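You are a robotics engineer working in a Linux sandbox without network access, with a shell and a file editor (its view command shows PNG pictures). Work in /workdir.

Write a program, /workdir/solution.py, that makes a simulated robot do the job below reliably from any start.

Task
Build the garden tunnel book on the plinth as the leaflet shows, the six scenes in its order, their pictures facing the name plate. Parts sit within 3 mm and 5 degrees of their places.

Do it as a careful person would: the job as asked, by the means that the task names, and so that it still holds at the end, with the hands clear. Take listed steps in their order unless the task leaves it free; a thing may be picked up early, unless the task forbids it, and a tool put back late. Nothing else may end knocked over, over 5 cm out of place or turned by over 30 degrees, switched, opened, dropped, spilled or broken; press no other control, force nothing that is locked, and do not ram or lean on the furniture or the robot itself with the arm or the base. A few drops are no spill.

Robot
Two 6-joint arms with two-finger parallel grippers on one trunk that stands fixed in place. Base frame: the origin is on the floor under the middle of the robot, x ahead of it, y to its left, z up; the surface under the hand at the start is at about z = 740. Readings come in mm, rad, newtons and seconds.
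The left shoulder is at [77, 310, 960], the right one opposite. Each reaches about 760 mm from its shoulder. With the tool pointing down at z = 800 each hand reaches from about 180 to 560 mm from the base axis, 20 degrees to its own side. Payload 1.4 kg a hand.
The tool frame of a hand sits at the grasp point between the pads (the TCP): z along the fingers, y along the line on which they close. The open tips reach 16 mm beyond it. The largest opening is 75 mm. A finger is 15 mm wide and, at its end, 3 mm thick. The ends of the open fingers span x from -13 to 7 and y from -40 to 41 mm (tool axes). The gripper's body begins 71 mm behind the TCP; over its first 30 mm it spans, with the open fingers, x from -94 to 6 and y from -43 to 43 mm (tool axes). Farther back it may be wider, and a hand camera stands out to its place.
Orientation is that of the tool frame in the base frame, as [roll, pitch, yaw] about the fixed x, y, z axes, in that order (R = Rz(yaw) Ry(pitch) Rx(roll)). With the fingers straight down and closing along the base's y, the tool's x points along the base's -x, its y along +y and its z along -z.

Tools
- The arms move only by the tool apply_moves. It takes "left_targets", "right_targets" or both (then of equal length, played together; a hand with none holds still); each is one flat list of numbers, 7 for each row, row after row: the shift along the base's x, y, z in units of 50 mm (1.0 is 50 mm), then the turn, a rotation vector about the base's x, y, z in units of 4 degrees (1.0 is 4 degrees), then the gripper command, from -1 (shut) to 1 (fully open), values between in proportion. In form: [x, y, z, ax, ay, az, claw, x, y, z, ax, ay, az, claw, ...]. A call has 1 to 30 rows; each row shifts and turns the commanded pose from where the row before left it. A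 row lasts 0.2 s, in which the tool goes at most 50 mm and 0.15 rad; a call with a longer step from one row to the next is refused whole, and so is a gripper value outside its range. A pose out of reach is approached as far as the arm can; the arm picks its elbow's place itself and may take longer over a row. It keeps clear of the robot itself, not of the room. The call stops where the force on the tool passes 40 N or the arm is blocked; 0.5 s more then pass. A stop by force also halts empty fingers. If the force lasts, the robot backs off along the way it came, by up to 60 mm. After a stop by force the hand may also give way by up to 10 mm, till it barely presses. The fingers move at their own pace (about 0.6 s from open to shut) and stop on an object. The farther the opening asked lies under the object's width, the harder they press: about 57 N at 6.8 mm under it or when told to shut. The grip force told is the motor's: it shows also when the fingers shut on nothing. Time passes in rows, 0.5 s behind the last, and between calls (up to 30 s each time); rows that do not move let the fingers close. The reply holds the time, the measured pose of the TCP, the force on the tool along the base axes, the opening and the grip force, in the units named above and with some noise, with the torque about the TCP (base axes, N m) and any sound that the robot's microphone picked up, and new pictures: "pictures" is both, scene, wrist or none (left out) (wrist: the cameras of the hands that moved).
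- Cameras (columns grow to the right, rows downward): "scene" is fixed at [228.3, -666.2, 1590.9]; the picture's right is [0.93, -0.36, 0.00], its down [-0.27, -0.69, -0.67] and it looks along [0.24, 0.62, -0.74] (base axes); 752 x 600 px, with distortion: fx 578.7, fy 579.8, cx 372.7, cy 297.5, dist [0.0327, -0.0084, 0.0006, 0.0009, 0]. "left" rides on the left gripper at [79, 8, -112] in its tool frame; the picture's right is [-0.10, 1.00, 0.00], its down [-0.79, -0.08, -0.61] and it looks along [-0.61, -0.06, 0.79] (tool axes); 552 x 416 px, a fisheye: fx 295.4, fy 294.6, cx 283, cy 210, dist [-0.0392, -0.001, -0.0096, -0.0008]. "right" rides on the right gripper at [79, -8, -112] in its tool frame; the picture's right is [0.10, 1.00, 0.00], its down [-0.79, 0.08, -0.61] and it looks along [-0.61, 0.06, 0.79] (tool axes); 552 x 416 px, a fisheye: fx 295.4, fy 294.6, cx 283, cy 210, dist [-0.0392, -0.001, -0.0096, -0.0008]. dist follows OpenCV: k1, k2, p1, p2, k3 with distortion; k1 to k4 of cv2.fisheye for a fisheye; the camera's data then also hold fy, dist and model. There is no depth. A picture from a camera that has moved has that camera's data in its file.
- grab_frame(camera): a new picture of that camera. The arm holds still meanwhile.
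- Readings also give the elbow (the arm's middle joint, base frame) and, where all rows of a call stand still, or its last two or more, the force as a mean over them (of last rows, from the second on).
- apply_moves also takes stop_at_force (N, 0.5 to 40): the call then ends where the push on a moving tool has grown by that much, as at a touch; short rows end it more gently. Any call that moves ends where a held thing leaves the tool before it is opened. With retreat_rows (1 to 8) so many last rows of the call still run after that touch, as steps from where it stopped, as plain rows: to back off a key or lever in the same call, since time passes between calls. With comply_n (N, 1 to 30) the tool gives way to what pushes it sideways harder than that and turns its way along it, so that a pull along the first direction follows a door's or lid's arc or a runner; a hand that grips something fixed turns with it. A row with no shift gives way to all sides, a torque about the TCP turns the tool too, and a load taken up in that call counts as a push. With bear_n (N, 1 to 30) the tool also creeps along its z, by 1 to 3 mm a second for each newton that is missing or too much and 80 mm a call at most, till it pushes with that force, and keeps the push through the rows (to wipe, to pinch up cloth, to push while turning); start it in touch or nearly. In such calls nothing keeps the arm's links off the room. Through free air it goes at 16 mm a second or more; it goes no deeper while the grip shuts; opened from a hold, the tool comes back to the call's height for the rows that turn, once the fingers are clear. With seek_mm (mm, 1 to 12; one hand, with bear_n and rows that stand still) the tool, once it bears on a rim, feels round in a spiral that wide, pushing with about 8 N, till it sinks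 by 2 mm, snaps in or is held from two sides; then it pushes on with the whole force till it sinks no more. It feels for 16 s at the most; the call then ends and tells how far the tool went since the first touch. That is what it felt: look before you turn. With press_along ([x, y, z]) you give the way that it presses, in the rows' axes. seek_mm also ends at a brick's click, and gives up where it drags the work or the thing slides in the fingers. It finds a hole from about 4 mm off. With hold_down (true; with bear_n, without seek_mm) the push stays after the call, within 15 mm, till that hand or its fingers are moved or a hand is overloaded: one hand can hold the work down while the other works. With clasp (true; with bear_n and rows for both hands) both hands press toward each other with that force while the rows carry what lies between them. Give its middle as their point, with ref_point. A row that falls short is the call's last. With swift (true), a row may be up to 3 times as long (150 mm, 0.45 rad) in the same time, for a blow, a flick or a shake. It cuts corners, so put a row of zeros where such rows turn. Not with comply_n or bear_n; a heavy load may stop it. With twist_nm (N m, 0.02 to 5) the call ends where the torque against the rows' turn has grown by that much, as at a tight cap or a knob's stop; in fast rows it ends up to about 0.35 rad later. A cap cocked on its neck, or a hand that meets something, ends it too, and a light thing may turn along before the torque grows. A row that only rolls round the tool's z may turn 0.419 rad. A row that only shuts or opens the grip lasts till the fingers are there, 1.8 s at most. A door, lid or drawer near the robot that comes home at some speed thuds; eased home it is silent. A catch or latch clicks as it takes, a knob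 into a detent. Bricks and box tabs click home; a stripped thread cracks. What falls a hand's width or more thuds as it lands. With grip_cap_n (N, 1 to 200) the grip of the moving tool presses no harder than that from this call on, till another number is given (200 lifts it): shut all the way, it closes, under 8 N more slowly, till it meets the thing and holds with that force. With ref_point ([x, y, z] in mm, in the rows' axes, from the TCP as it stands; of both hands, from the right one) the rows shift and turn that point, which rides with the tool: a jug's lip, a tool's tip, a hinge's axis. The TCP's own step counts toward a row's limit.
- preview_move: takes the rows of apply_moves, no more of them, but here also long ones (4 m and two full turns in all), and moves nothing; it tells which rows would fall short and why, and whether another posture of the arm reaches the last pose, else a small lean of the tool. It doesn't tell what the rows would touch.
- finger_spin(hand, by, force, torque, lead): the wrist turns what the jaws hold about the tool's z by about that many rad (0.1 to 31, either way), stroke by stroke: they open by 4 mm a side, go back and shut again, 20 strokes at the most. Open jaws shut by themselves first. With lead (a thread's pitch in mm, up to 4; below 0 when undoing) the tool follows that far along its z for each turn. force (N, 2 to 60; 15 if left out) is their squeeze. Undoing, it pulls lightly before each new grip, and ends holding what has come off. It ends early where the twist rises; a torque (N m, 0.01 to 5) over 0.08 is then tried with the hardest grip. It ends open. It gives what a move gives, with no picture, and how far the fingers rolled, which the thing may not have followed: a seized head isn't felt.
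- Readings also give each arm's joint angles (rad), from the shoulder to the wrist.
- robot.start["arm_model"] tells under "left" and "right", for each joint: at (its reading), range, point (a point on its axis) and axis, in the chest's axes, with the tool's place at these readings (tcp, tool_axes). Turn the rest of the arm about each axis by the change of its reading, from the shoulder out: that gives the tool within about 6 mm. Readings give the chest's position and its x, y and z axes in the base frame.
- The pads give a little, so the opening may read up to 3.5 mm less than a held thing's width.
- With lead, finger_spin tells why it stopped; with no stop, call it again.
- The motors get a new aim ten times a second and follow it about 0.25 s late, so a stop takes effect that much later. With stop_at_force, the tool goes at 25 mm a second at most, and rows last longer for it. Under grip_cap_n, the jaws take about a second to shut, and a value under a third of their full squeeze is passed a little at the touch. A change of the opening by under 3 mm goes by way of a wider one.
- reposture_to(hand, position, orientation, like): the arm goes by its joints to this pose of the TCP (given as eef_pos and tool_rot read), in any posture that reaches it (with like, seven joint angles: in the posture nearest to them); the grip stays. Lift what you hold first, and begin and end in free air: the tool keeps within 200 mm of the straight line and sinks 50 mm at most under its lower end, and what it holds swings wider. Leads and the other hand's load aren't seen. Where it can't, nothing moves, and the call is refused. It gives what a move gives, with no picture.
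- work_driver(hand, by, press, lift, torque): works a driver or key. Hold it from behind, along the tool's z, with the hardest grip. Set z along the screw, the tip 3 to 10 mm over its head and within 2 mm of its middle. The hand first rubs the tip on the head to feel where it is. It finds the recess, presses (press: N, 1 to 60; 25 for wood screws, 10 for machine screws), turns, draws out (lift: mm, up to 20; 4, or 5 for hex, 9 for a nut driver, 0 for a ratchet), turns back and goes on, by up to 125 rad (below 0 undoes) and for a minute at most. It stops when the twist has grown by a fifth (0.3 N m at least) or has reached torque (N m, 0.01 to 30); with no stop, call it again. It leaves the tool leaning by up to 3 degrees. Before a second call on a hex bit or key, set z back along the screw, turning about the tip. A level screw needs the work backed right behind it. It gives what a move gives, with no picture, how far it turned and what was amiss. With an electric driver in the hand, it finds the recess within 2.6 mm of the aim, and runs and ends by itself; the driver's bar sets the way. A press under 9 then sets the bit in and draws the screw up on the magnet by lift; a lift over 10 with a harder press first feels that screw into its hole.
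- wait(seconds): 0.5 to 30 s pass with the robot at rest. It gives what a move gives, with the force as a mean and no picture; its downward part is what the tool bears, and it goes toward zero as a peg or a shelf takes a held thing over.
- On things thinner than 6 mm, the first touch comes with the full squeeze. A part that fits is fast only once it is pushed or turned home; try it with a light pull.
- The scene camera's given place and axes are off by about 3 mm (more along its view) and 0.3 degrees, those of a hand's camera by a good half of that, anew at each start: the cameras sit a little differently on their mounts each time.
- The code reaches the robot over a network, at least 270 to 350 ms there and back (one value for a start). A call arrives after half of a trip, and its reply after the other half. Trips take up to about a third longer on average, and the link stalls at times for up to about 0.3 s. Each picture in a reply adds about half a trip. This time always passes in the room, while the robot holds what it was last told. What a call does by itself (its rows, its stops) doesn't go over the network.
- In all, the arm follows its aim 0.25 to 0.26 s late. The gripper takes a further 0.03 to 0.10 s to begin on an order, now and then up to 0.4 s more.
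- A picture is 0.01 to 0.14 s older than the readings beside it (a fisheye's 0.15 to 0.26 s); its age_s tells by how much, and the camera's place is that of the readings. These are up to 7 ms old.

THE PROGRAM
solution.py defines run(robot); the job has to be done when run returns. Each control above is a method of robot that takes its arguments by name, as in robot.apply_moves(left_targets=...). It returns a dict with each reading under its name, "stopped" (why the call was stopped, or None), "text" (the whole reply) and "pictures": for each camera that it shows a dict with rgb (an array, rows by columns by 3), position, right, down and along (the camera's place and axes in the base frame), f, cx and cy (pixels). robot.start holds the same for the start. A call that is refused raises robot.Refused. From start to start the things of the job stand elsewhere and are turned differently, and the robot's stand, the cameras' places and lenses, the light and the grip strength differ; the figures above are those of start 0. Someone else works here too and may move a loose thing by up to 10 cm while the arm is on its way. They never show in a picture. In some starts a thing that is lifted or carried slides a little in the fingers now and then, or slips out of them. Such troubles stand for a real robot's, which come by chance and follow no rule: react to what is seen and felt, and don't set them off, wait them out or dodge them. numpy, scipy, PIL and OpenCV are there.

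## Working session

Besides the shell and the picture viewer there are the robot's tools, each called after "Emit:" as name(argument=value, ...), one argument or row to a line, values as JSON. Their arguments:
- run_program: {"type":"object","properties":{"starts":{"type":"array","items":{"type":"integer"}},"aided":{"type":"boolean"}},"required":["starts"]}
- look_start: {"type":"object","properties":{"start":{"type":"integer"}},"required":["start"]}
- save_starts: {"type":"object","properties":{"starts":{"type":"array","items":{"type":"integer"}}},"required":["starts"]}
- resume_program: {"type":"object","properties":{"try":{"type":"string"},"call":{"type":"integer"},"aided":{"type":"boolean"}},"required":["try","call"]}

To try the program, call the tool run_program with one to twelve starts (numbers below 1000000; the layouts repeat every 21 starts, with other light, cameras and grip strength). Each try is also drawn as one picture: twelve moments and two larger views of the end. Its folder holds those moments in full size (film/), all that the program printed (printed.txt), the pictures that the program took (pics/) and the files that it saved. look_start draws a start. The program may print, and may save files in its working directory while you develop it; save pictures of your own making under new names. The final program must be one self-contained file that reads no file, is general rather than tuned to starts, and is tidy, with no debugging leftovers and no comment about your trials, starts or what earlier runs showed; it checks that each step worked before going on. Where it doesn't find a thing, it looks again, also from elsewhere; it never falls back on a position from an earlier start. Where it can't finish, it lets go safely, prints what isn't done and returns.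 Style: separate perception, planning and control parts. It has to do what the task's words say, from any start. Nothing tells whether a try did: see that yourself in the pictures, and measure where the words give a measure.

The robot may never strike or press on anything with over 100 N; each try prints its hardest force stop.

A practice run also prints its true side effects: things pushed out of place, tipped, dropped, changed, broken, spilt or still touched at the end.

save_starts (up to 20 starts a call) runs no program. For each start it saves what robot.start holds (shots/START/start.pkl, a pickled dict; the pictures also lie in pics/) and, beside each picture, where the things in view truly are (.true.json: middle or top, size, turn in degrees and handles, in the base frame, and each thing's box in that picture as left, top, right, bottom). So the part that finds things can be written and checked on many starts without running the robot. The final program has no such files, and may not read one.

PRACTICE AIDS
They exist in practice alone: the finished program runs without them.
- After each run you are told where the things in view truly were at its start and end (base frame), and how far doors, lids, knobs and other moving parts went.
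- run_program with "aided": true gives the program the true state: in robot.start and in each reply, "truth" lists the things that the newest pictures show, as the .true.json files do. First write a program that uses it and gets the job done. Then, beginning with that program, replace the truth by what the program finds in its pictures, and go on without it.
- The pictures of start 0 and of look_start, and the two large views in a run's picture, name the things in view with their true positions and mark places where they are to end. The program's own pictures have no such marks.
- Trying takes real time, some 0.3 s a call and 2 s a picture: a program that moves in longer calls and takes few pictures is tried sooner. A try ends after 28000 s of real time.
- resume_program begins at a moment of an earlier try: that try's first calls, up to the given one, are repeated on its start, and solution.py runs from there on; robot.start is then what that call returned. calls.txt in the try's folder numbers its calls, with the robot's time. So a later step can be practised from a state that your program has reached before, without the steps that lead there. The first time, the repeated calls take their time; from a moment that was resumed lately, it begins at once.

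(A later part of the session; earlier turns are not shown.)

```bash
cd /workdir/runs/004_start10; ls . pics film; head -60 printed.txt; cat calls.txt | head -20
```

```text
.:
calls.txt
film
film.png
log.pkl
pics
printed.txt
solution.py

film:
00_0s.png
01_6s.png
02_11s.png
03_18s.png
04_23s.png
05_30s.png
06_36s.png
07_43s.png
08_50s.png
09_56s.png
10_63s.png
11_67s.png

pics:
000_left.json
000_left.png
000_right.json
000_right.png
000_scene.json
000_scene.png
002_left.json
002_left.png
005_left.json
005_left.png
008_left.json
008_left.png
010_left.json
010_left.png
013_left.json
013_left.png
015_left.json
015_left.png
017_left.json
017_left.png
020_left.json
020_left.png
023_left.json
023_left.png
025_left.json
025_left.png
028_left.json
028_left.png
032_right.json
032_right.png
034_right.json
034_right.png
037_right.json
037_right.png
039_right.json
039_right.png
042_right.json
042_right.png
044_right.json
044_right.png
047_right.json
047_right.png
049_right.json
049_right.png
/workdir/runs/004_start10 True ['Refused', 'start']
walls0 left t 2.1 cmd [504.1 350.  923.6] err [-8.8  5.4  2.7] [ 0.32 -0.75 -0.38] F [-6.2, -0.4, -0.8] op 75.0 stop None
taken
dict_keys(['stopped', 'text', 'taken', 'truth', 'pictures'])
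time_s: 2.1
left_eef_pos: [495.3, 355.4, 926.3]
left_tool_rot: [3.136, 0.013, 3.135]
left_ft_force: [-6.2, -0.4, -0.8]
left_wrist_torque: [-0.01, 0.01, -0.04]
left_opening: 75.0
left_gripper_force: 0.0
left_joint angles: [-0.113, 0.934, 0.0, 0.675, 1.52, 1.574, -0.12]
left_elbow: [291.0, 326.1, 1116.9]
left hand out of reach, approached as far as the arm can: row 7 (row 7: joint 4 at its end (1 is at the shoulder); short by 13.0 mm and 0.0 rad)
right_eef_pos: [251.0, -469.1, 1008.6]
right_tool_rot: [-3.131, -0.002, 3.136]
right_ft_force: [-0.4, 1.0, -1.0]
right_wrist_torque: [0.0, 0.01, -0.02]
right_opening: 75.0
right_gripper_force: 0.1
right_joint angles: [-0.62, 0.066, 0.0, 1.642, 1.428, 1.58, -0.613]
right_elbow: [91.1, -322.0, 1223.1]
left joints allow a turn about the tool's z of: [1.92, -2.269]
chest position: [0.1, 0.2, 959.9]
chest axes: [[1.0, -0.0001, 0.0], [0.0001, 1.0, 0.0], [0.0, 0.0, 1.0]]
head pan, tilt: [-0.117, 0.984]
walls1 left t 5.6 cmd [517.7 295.  891.8] err [-12.4   3.7   1. ] [ 0.08  0.32 -0.67] F [3.5, 0.1, 0.4] op 75.0 stop None
walls2 left t 10.7 cmd [517.7 410.  891.8] err [-10.9   5.5   3.8] [ 0.28 -0.53  0.08] F [-0.5, -1.1, -0.4] op 75.0 stop None
scenes0 left t 14.2 cmd [471.  208.  896.1] err [-13.2   5.4  -0.5] [ 0.09 -0.01 -0.47] F [2.8, -1.6, -0.1] op 75.0 stop None
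scenes1 left t 17.7 cmd [508.8 227.4 905.5] err [-12.    5.7   3.1] [-0.49 -0.52  0.09] F [-4.5, 2.0, -1.5] op 75.0 stop None
plinth0 left t 20.5 cmd [415.9  18.  853.4] err [-12.9   6.9   2.8] [-0.17 -0.1  -0.57] F [2.2, -0.9, 0.2] op 75.0 stop None
plinth1 left t 22.6 cmd [430.5   9.5 817.1] err [-12.6   6.3   4.3] [-0.22 -0.2  -0.34] F [-2.2, 1.0, -0.9] op 75.0 stop None
plinth2 left t 25.5 cmd [396.8  11.  817.5] err [-12.8   7.9   0.7] [ 0.08  0.09 -0.5 ] F [2.3, -1.5, -1.4] op 75.0 stop None
plinth3 left t 29.7 cmd [428.   37.6 820. ] err [-11.4   5.2   3.8] [ 0.02 -0.55  0.27] F [-2.2, 1.1, 1.0] op 75.0 stop None
leaf0 left t 33.8 cmd [629.4 112.4 951.9] err [-12.4   4.9   4.5] [-0.22 -0.87 -0.87] F [-4.6, 1.6, -0.7] op 75.0 stop None
leaf1 left t 35.7 cmd [658.4  15.1 883.6] err [-19.4  39.5  31.5] [-1.68 -4.95  3.98] F [-2.5, 0.7, 0.4] op 75.0 stop None
 left t 40.1 cmd [270 450 960] err [-23.5  41.1  26. ] [ 1.97 -4.08  2.85] F [-1.7, -1.5, -1.9] op 75.0 stop None
roof0 right t 43.1 cmd [ 387.5 -217.   829.3] err [-2.6  1.7  0.4] [-0.04  0.29  0.49] F [-1.7, -0.4, 0.3] op 75.0 stop None
roof1 right t 45.8 cmd [ 370.  -217.   805.7] err [-1.5  1.1 -0.6] [0.18 0.38 0.59] F [1.7, -0.6, -0.9] op 75.0 stop None
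roof2 right t 49.5 cmd [ 385.1 -238.6  805.7] err [ 0.6 -1.1  1.4] [-0.04 -0.33 -0.2 ] F [-1.5, 0.6, 0.9] op 75.0 stop None
crest0 right t 53.3 cmd [ 577.  -328.   822.6] err [1.3 1.6 0.3] [-0.02 -0.38  0.25] F [-3.2, 0.9, 1.4] op 75.0 stop None
crest1 right t 56.4 cmd [ 583.8 -313.5  822.6] err [-0.4  0.9  1.5] [ 0.37 -0.14  0.34] F [-5.6, -0.8, 1.2] op 75.0 stop None
sc2 right t 59.4 cmd [ 470.4 -198.   863.3] err [-0.1 -1.5  0.1] [-0.03  0.13 -0.22] F [-2.5, -1.0, -0.1] op 75.0 stop None
sc3 right t 63.1 cmd [ 507.6 -231.9  870.8] err [ 0.6 -0.4  0.6] [-0.13 -0.05 -0.32] F [-4.1, -0.3, -0.3] op 75.0 stop None
leaf2 right t 66.0 cmd [658.4 -95.1 883.6] err [-25.8 -19.4 -11. ] [-2.01  3.37  6.46] F [3.8, 1.4, -2.8] op 75.0 stop None
1 2.1 s apply_moves
2 2.4 s grab_frame
3 5.6 s apply_moves
4 5.9 s grab_frame
5 10.7 s apply_moves
6 11.0 s grab_frame
7 14.2 s apply_moves
8 14.5 s grab_frame
9 17.7 s apply_moves
10 18.0 s grab_frame
11 20.5 s apply_moves
12 20.8 s grab_frame
13 22.6 s apply_moves
14 22.9 s grab_frame
15 25.5 s apply_moves
16 25.8 s grab_frame
17 29.7 s apply_moves
18 30.0 s grab_frame
19 33.8 s apply_moves
20 34.1 s grab_frame
```

View /workdir/runs/004_start10/film.png

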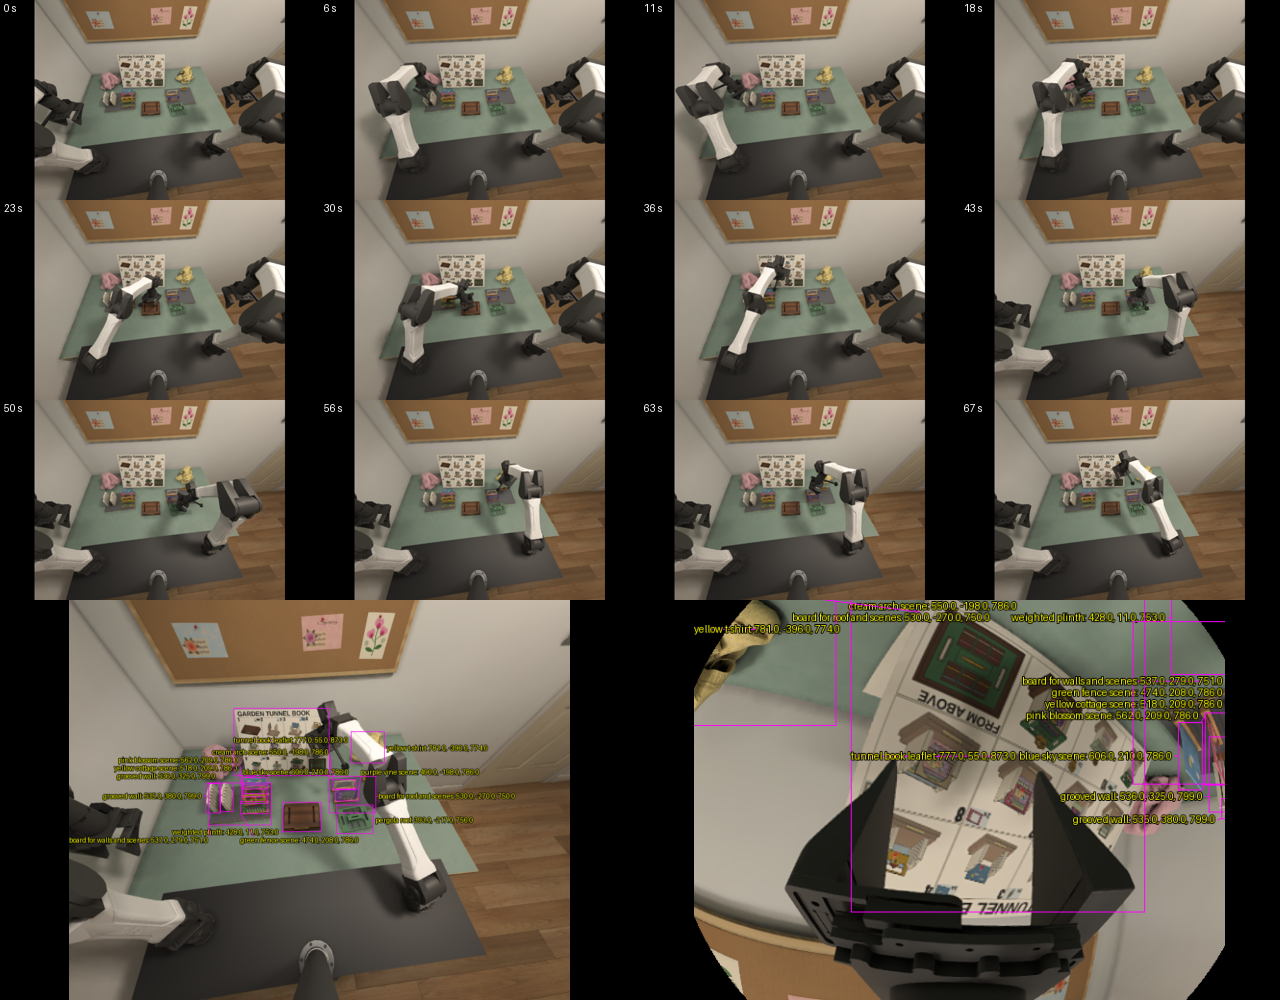

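```bash
cd /workdir; cat > dev/mont.py <<'E'
import cv2,sys,numpy as np
def mont(files,out,cols=2,scale=2,rot=False,crop=None):
    ims=[]
    for f in files:
        im=cv2.imread(f) if isinstance(f,str) else f
        if crop: im=im[crop[1]:crop[3],crop[0]:crop[2]]
        if rot: im=im[::-1,::-1]
        im=cv2.resize(im,None,fx=scale,fy=scale,interpolation=cv2.INTER_CUBIC)
        if isinstance(f,str): cv2.putText(im,f.split('/')[-1],(5,18),0,0.6,(0,255,255),1)
        ims.append(im)
    H=max(i.shape[0] for i in ims);W=max(i.shape[1] for i in ims)
    ims=[np.pad(i,((0,H-i.shape[0]),(0,W-i.shape[1]),(0,0))) for i in ims]
    while len(ims)%cols: ims.append(np.zeros_like(ims[0]))
    cv2.imwrite(out,np.vstack([np.hstack(ims[i:i+cols]) for i in range(0,len(ims),cols)]))
if __name__=='__main__':
    mont(sys.argv[4:],sys.argv[1],int(sys.argv[2]),float(sys.argv[3]))
E
cd runs/004_start10/pics; python3 ../../../dev/mont.py /workdir/dev/v/a.png 2 1.8 002_left.png 005_left.png 008_left.png 010_left.png;  python3 ../../../dev/mont.py /workdir/dev/v/b.png 2 1.8 015_left.png 017_left.png 020_left.png 023_left.png; python3 ../../../dev/mont.py /workdir/dev/v/c.png 2 1.8 032_right.png 034_right.png 037_right.png 039_right.png;  python3 ../../../dev/mont.py /workdir/dev/v/d.png 2 1.8 042_right.png 044_right.png 047_right.png 013_left.png
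```

```text
(no output)
```

View /workdir/dev/v/a.png

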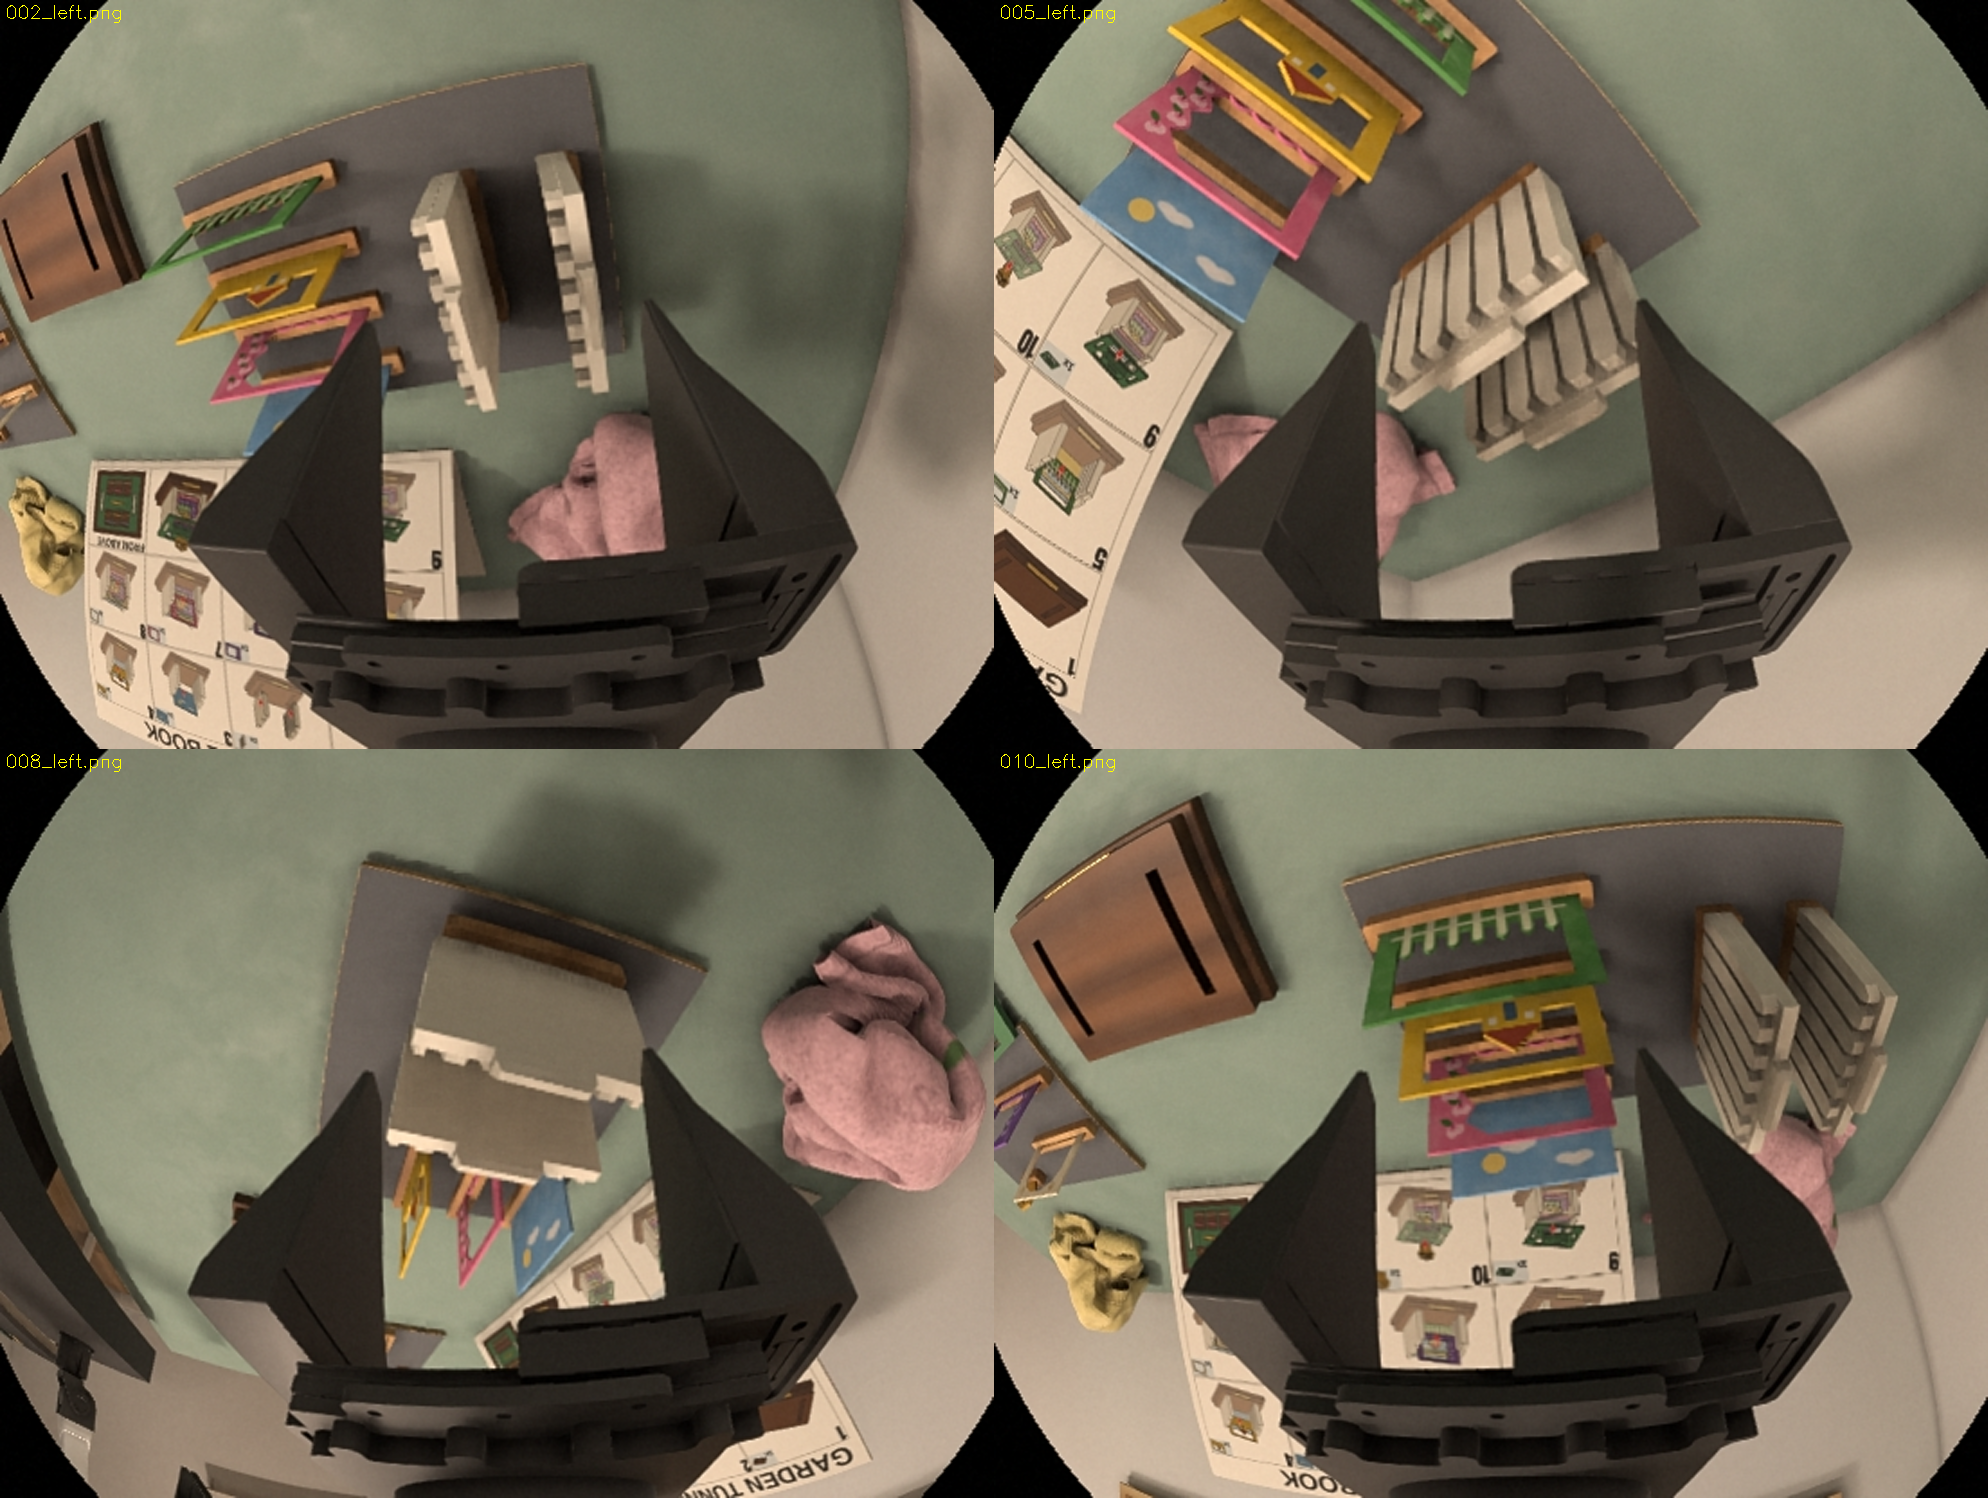

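View /workdir/dev/v/b.png

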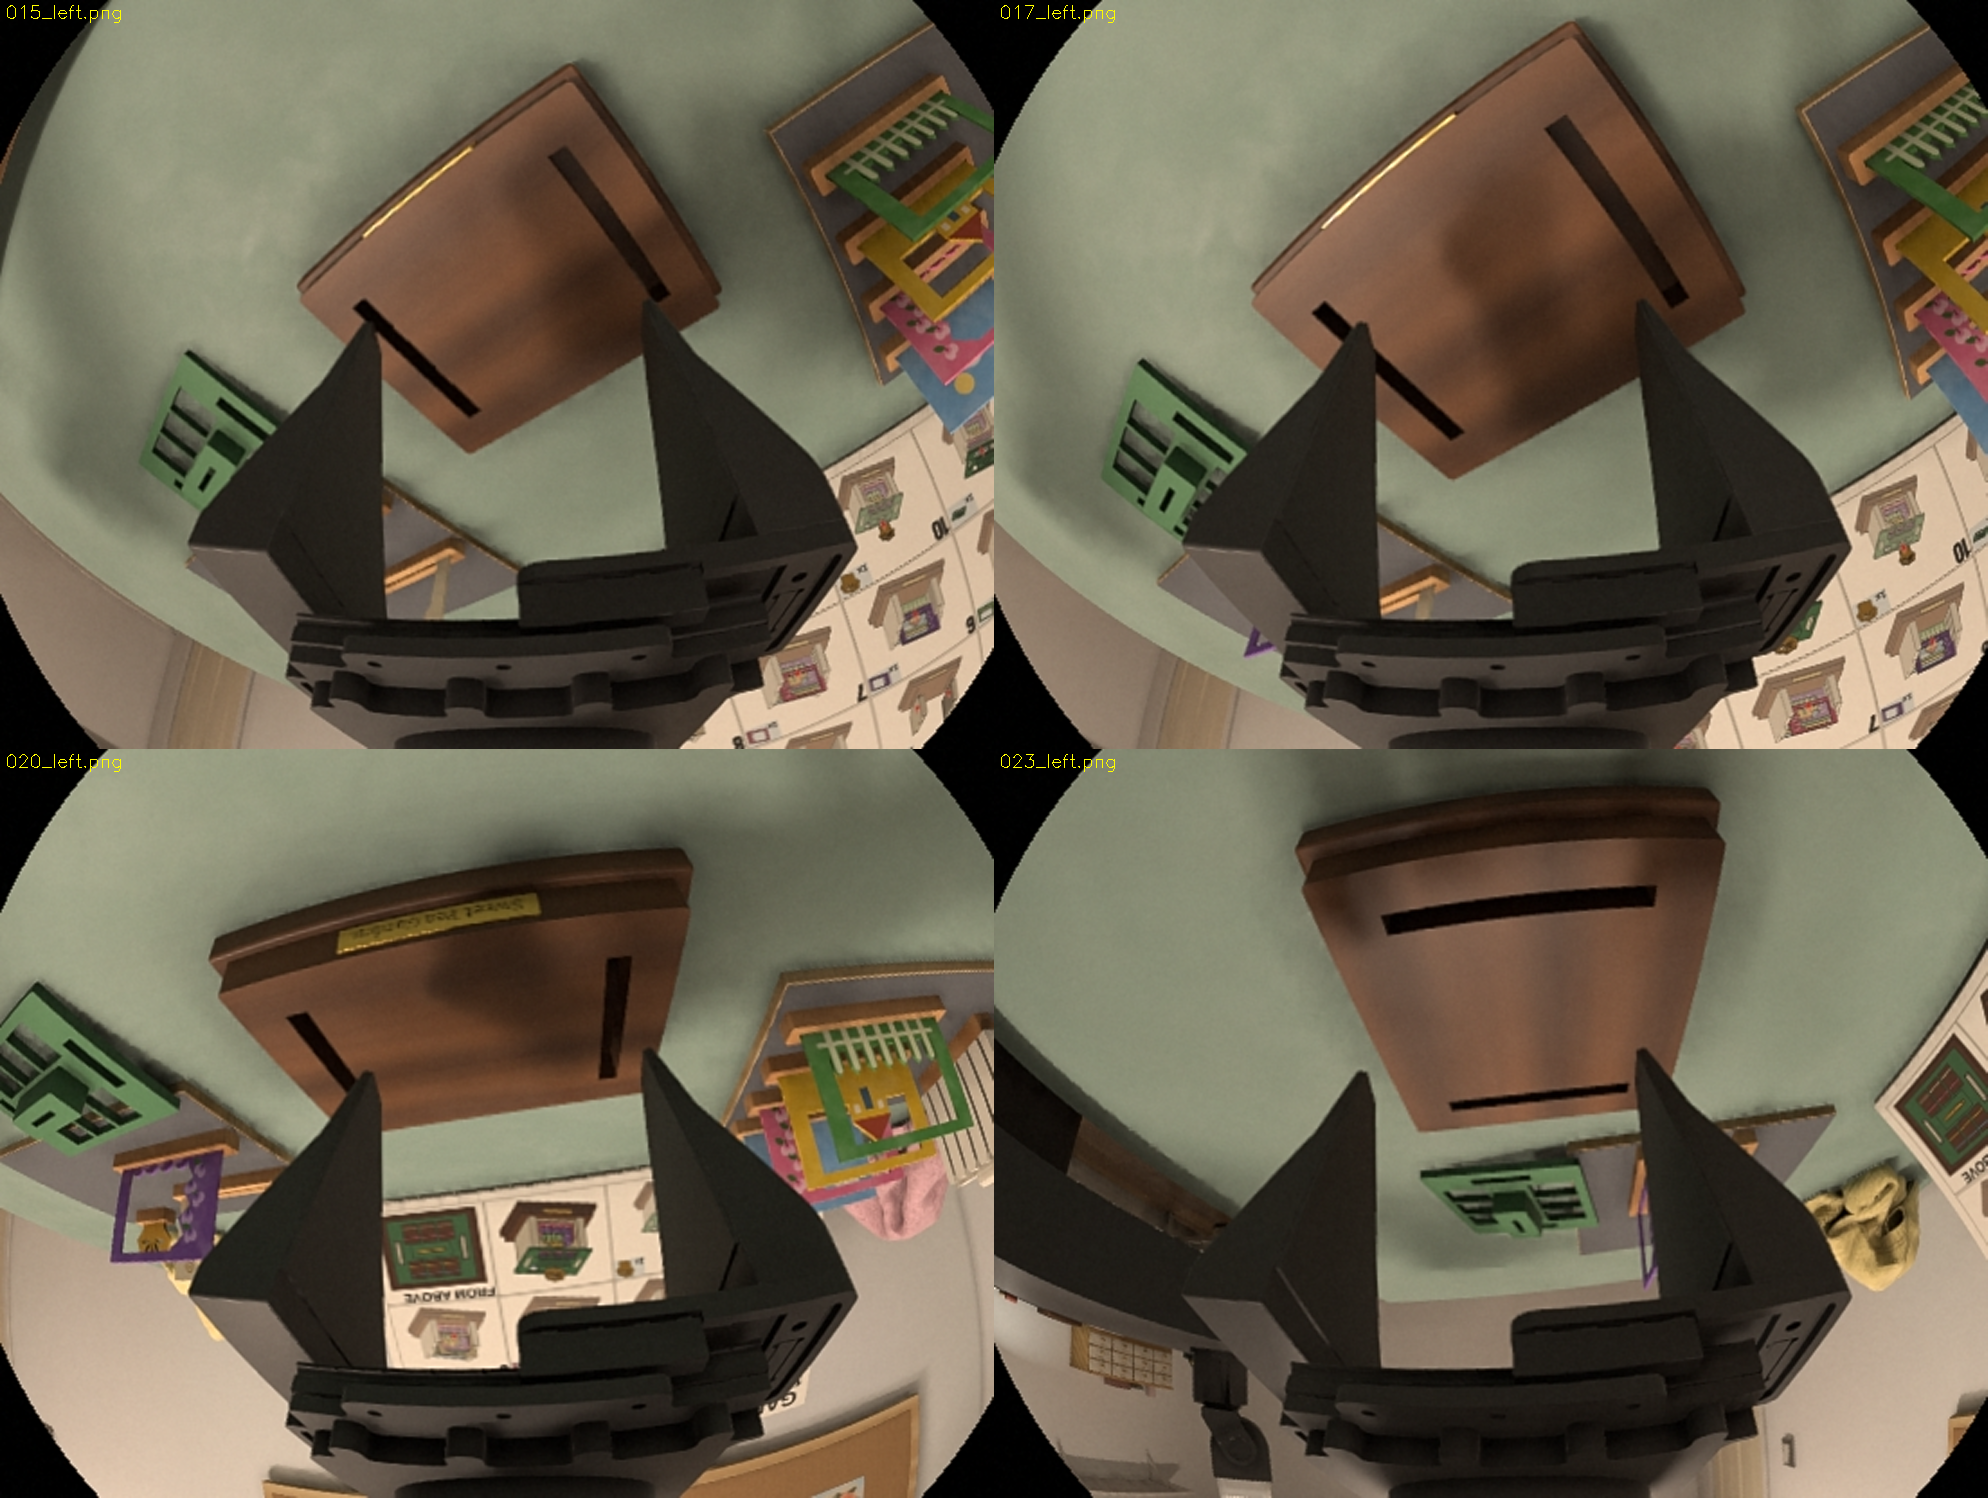

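View /workdir/dev/v/c.png

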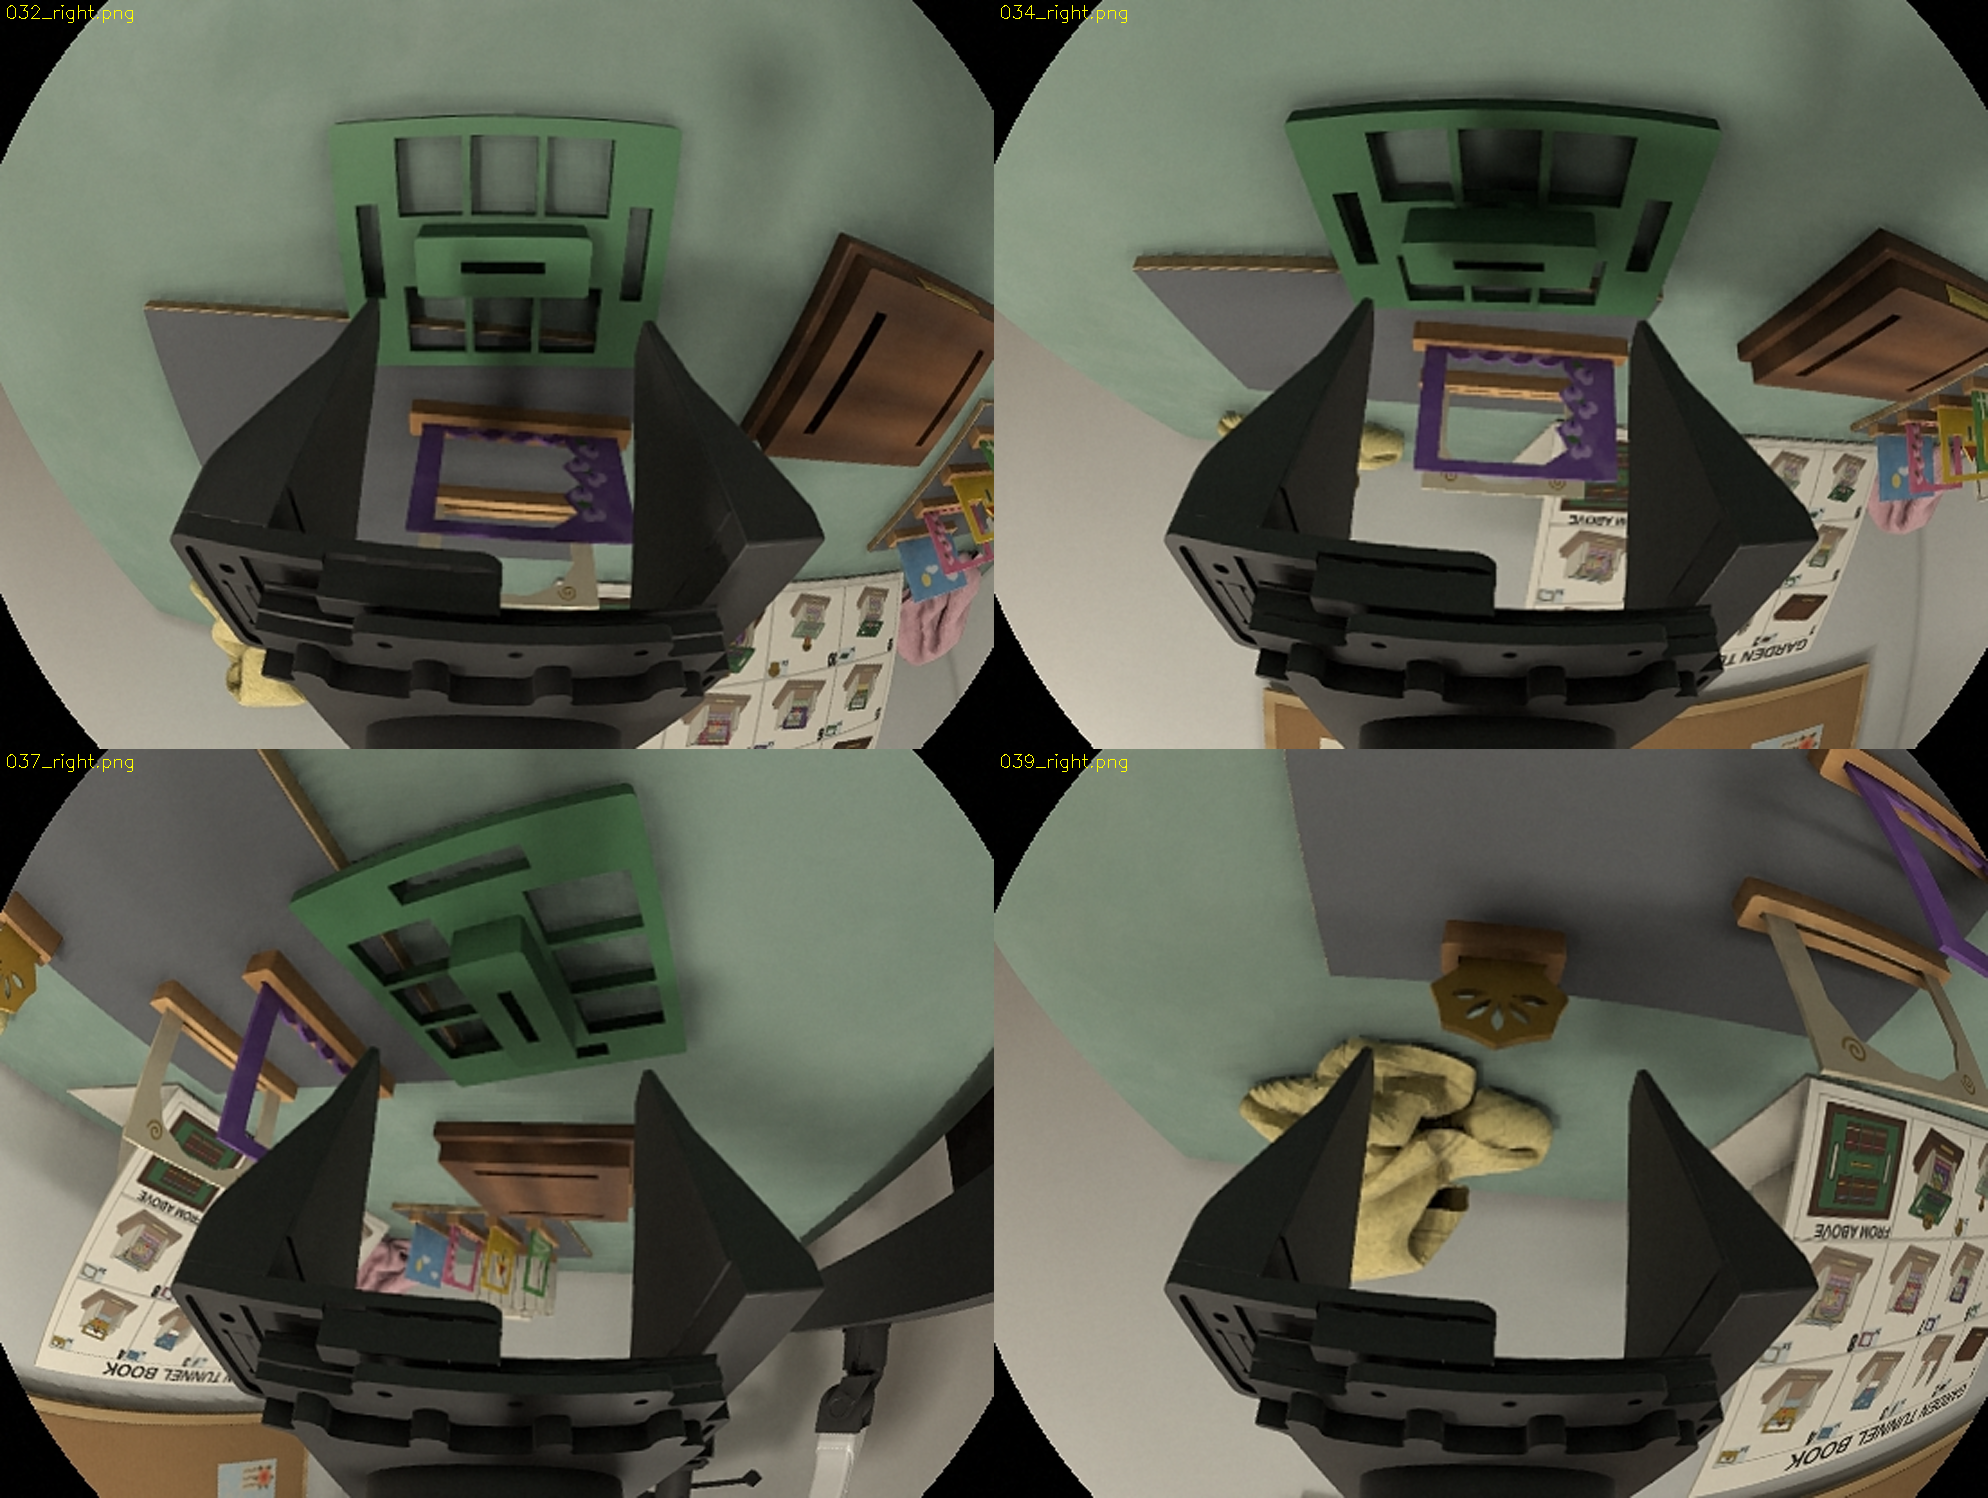

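View /workdir/dev/v/d.png

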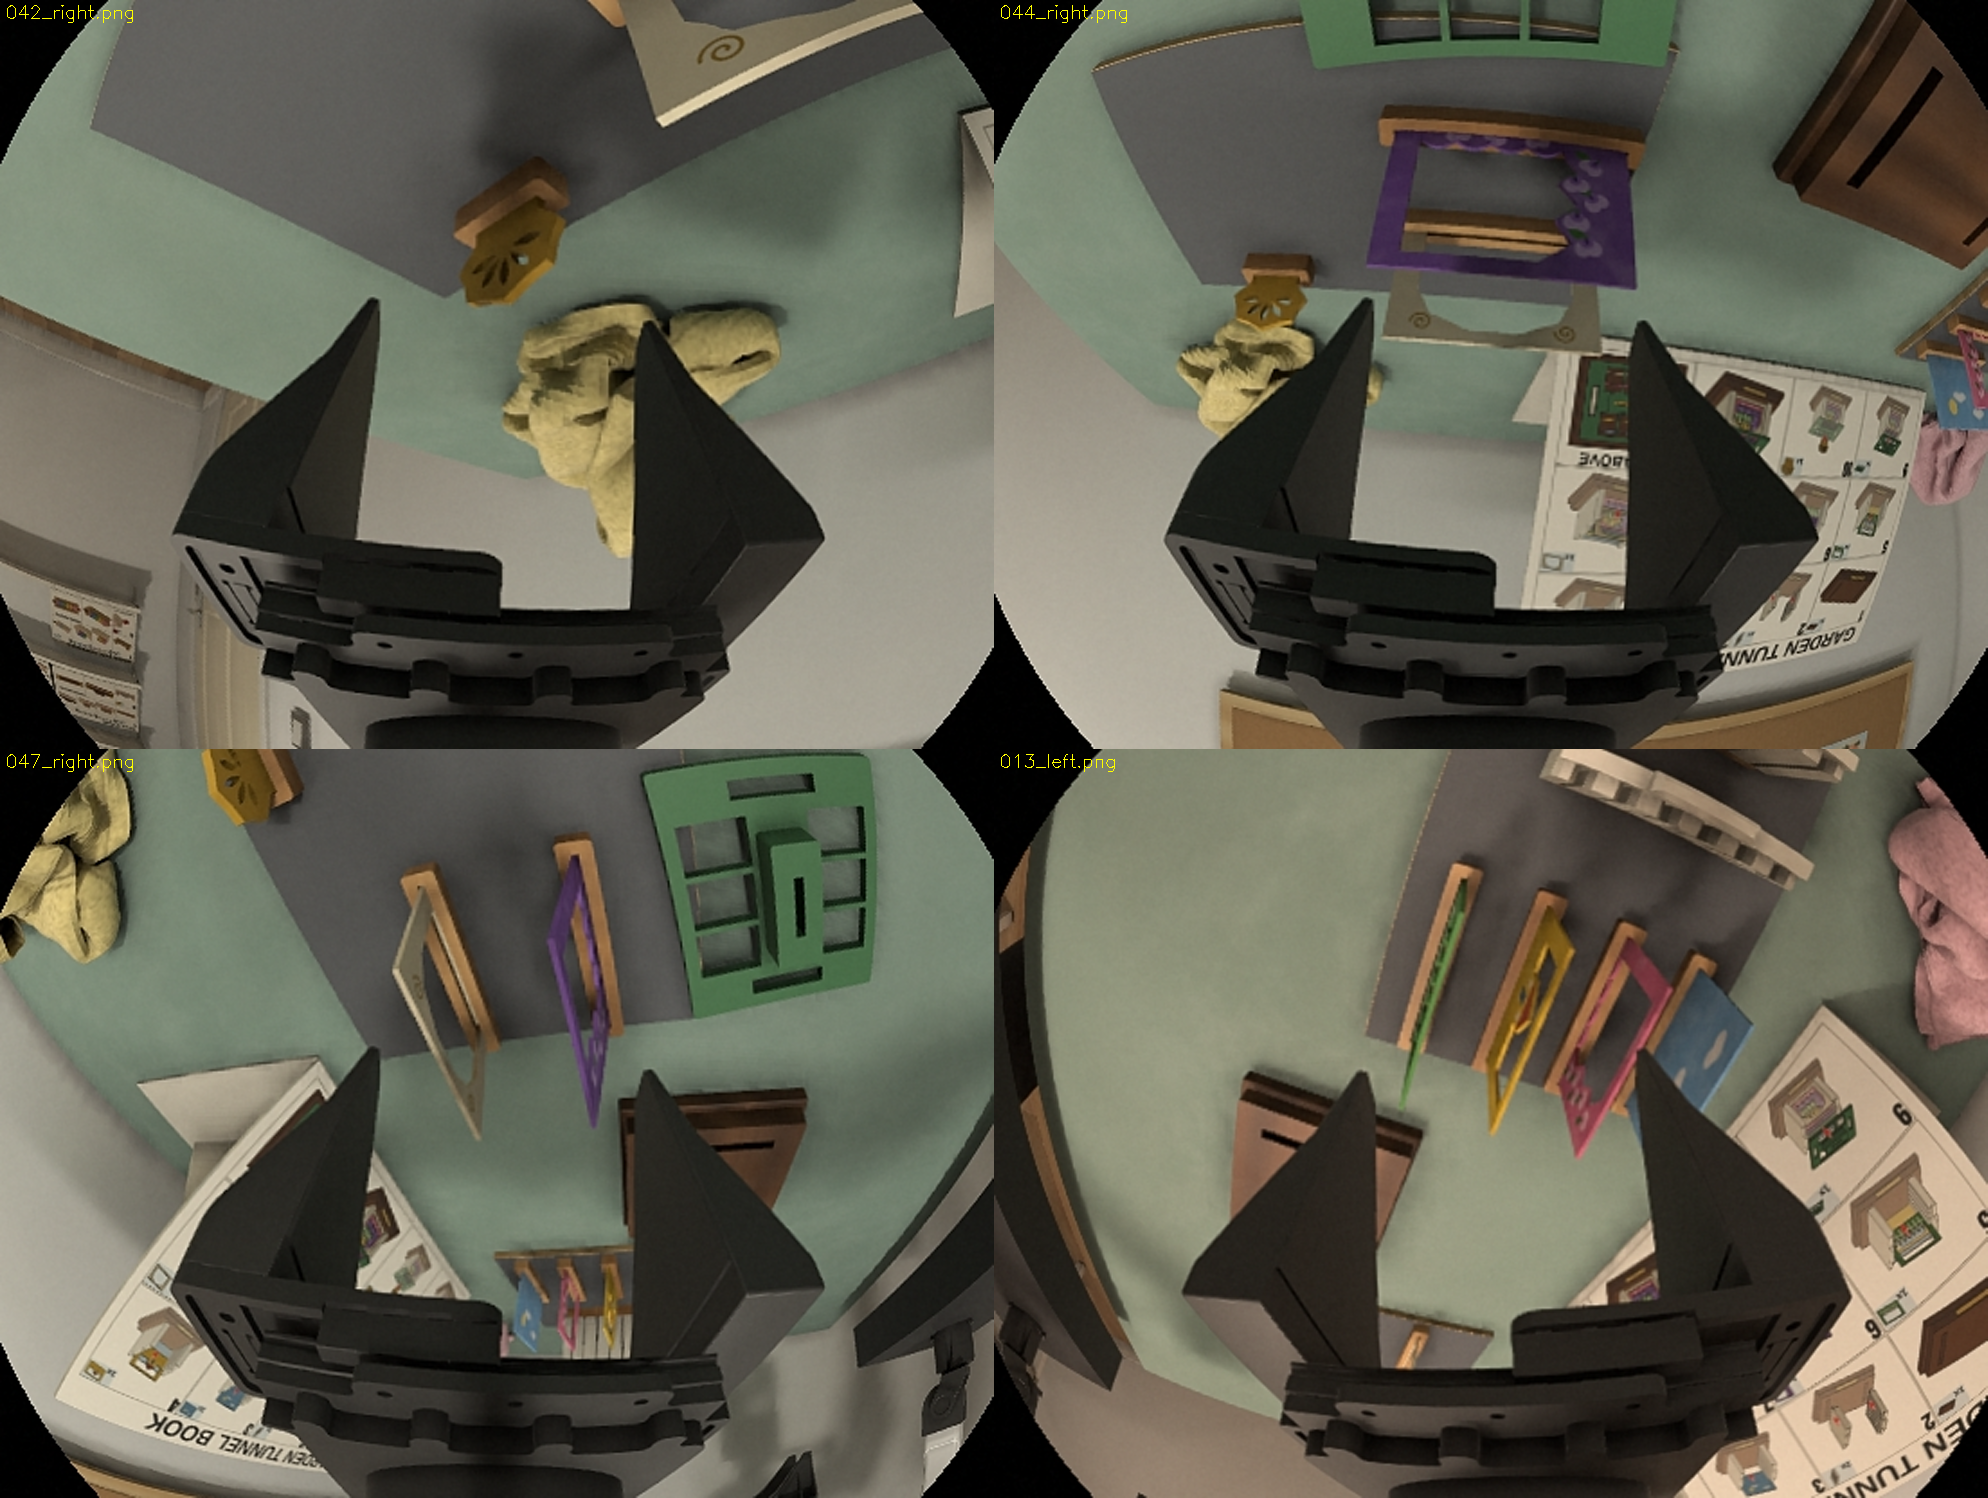

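```bash
cd /workdir; python3 -c "
import sys; sys.path.insert(0,'dev')
from mont import mont
p='runs/004_start10/pics/'
mont([p+'025_left.png',p+'028_left.png',p+'049_right.png'],'dev/v/a.png',2,2,rot=True)
"
```

```text
(no output)
```

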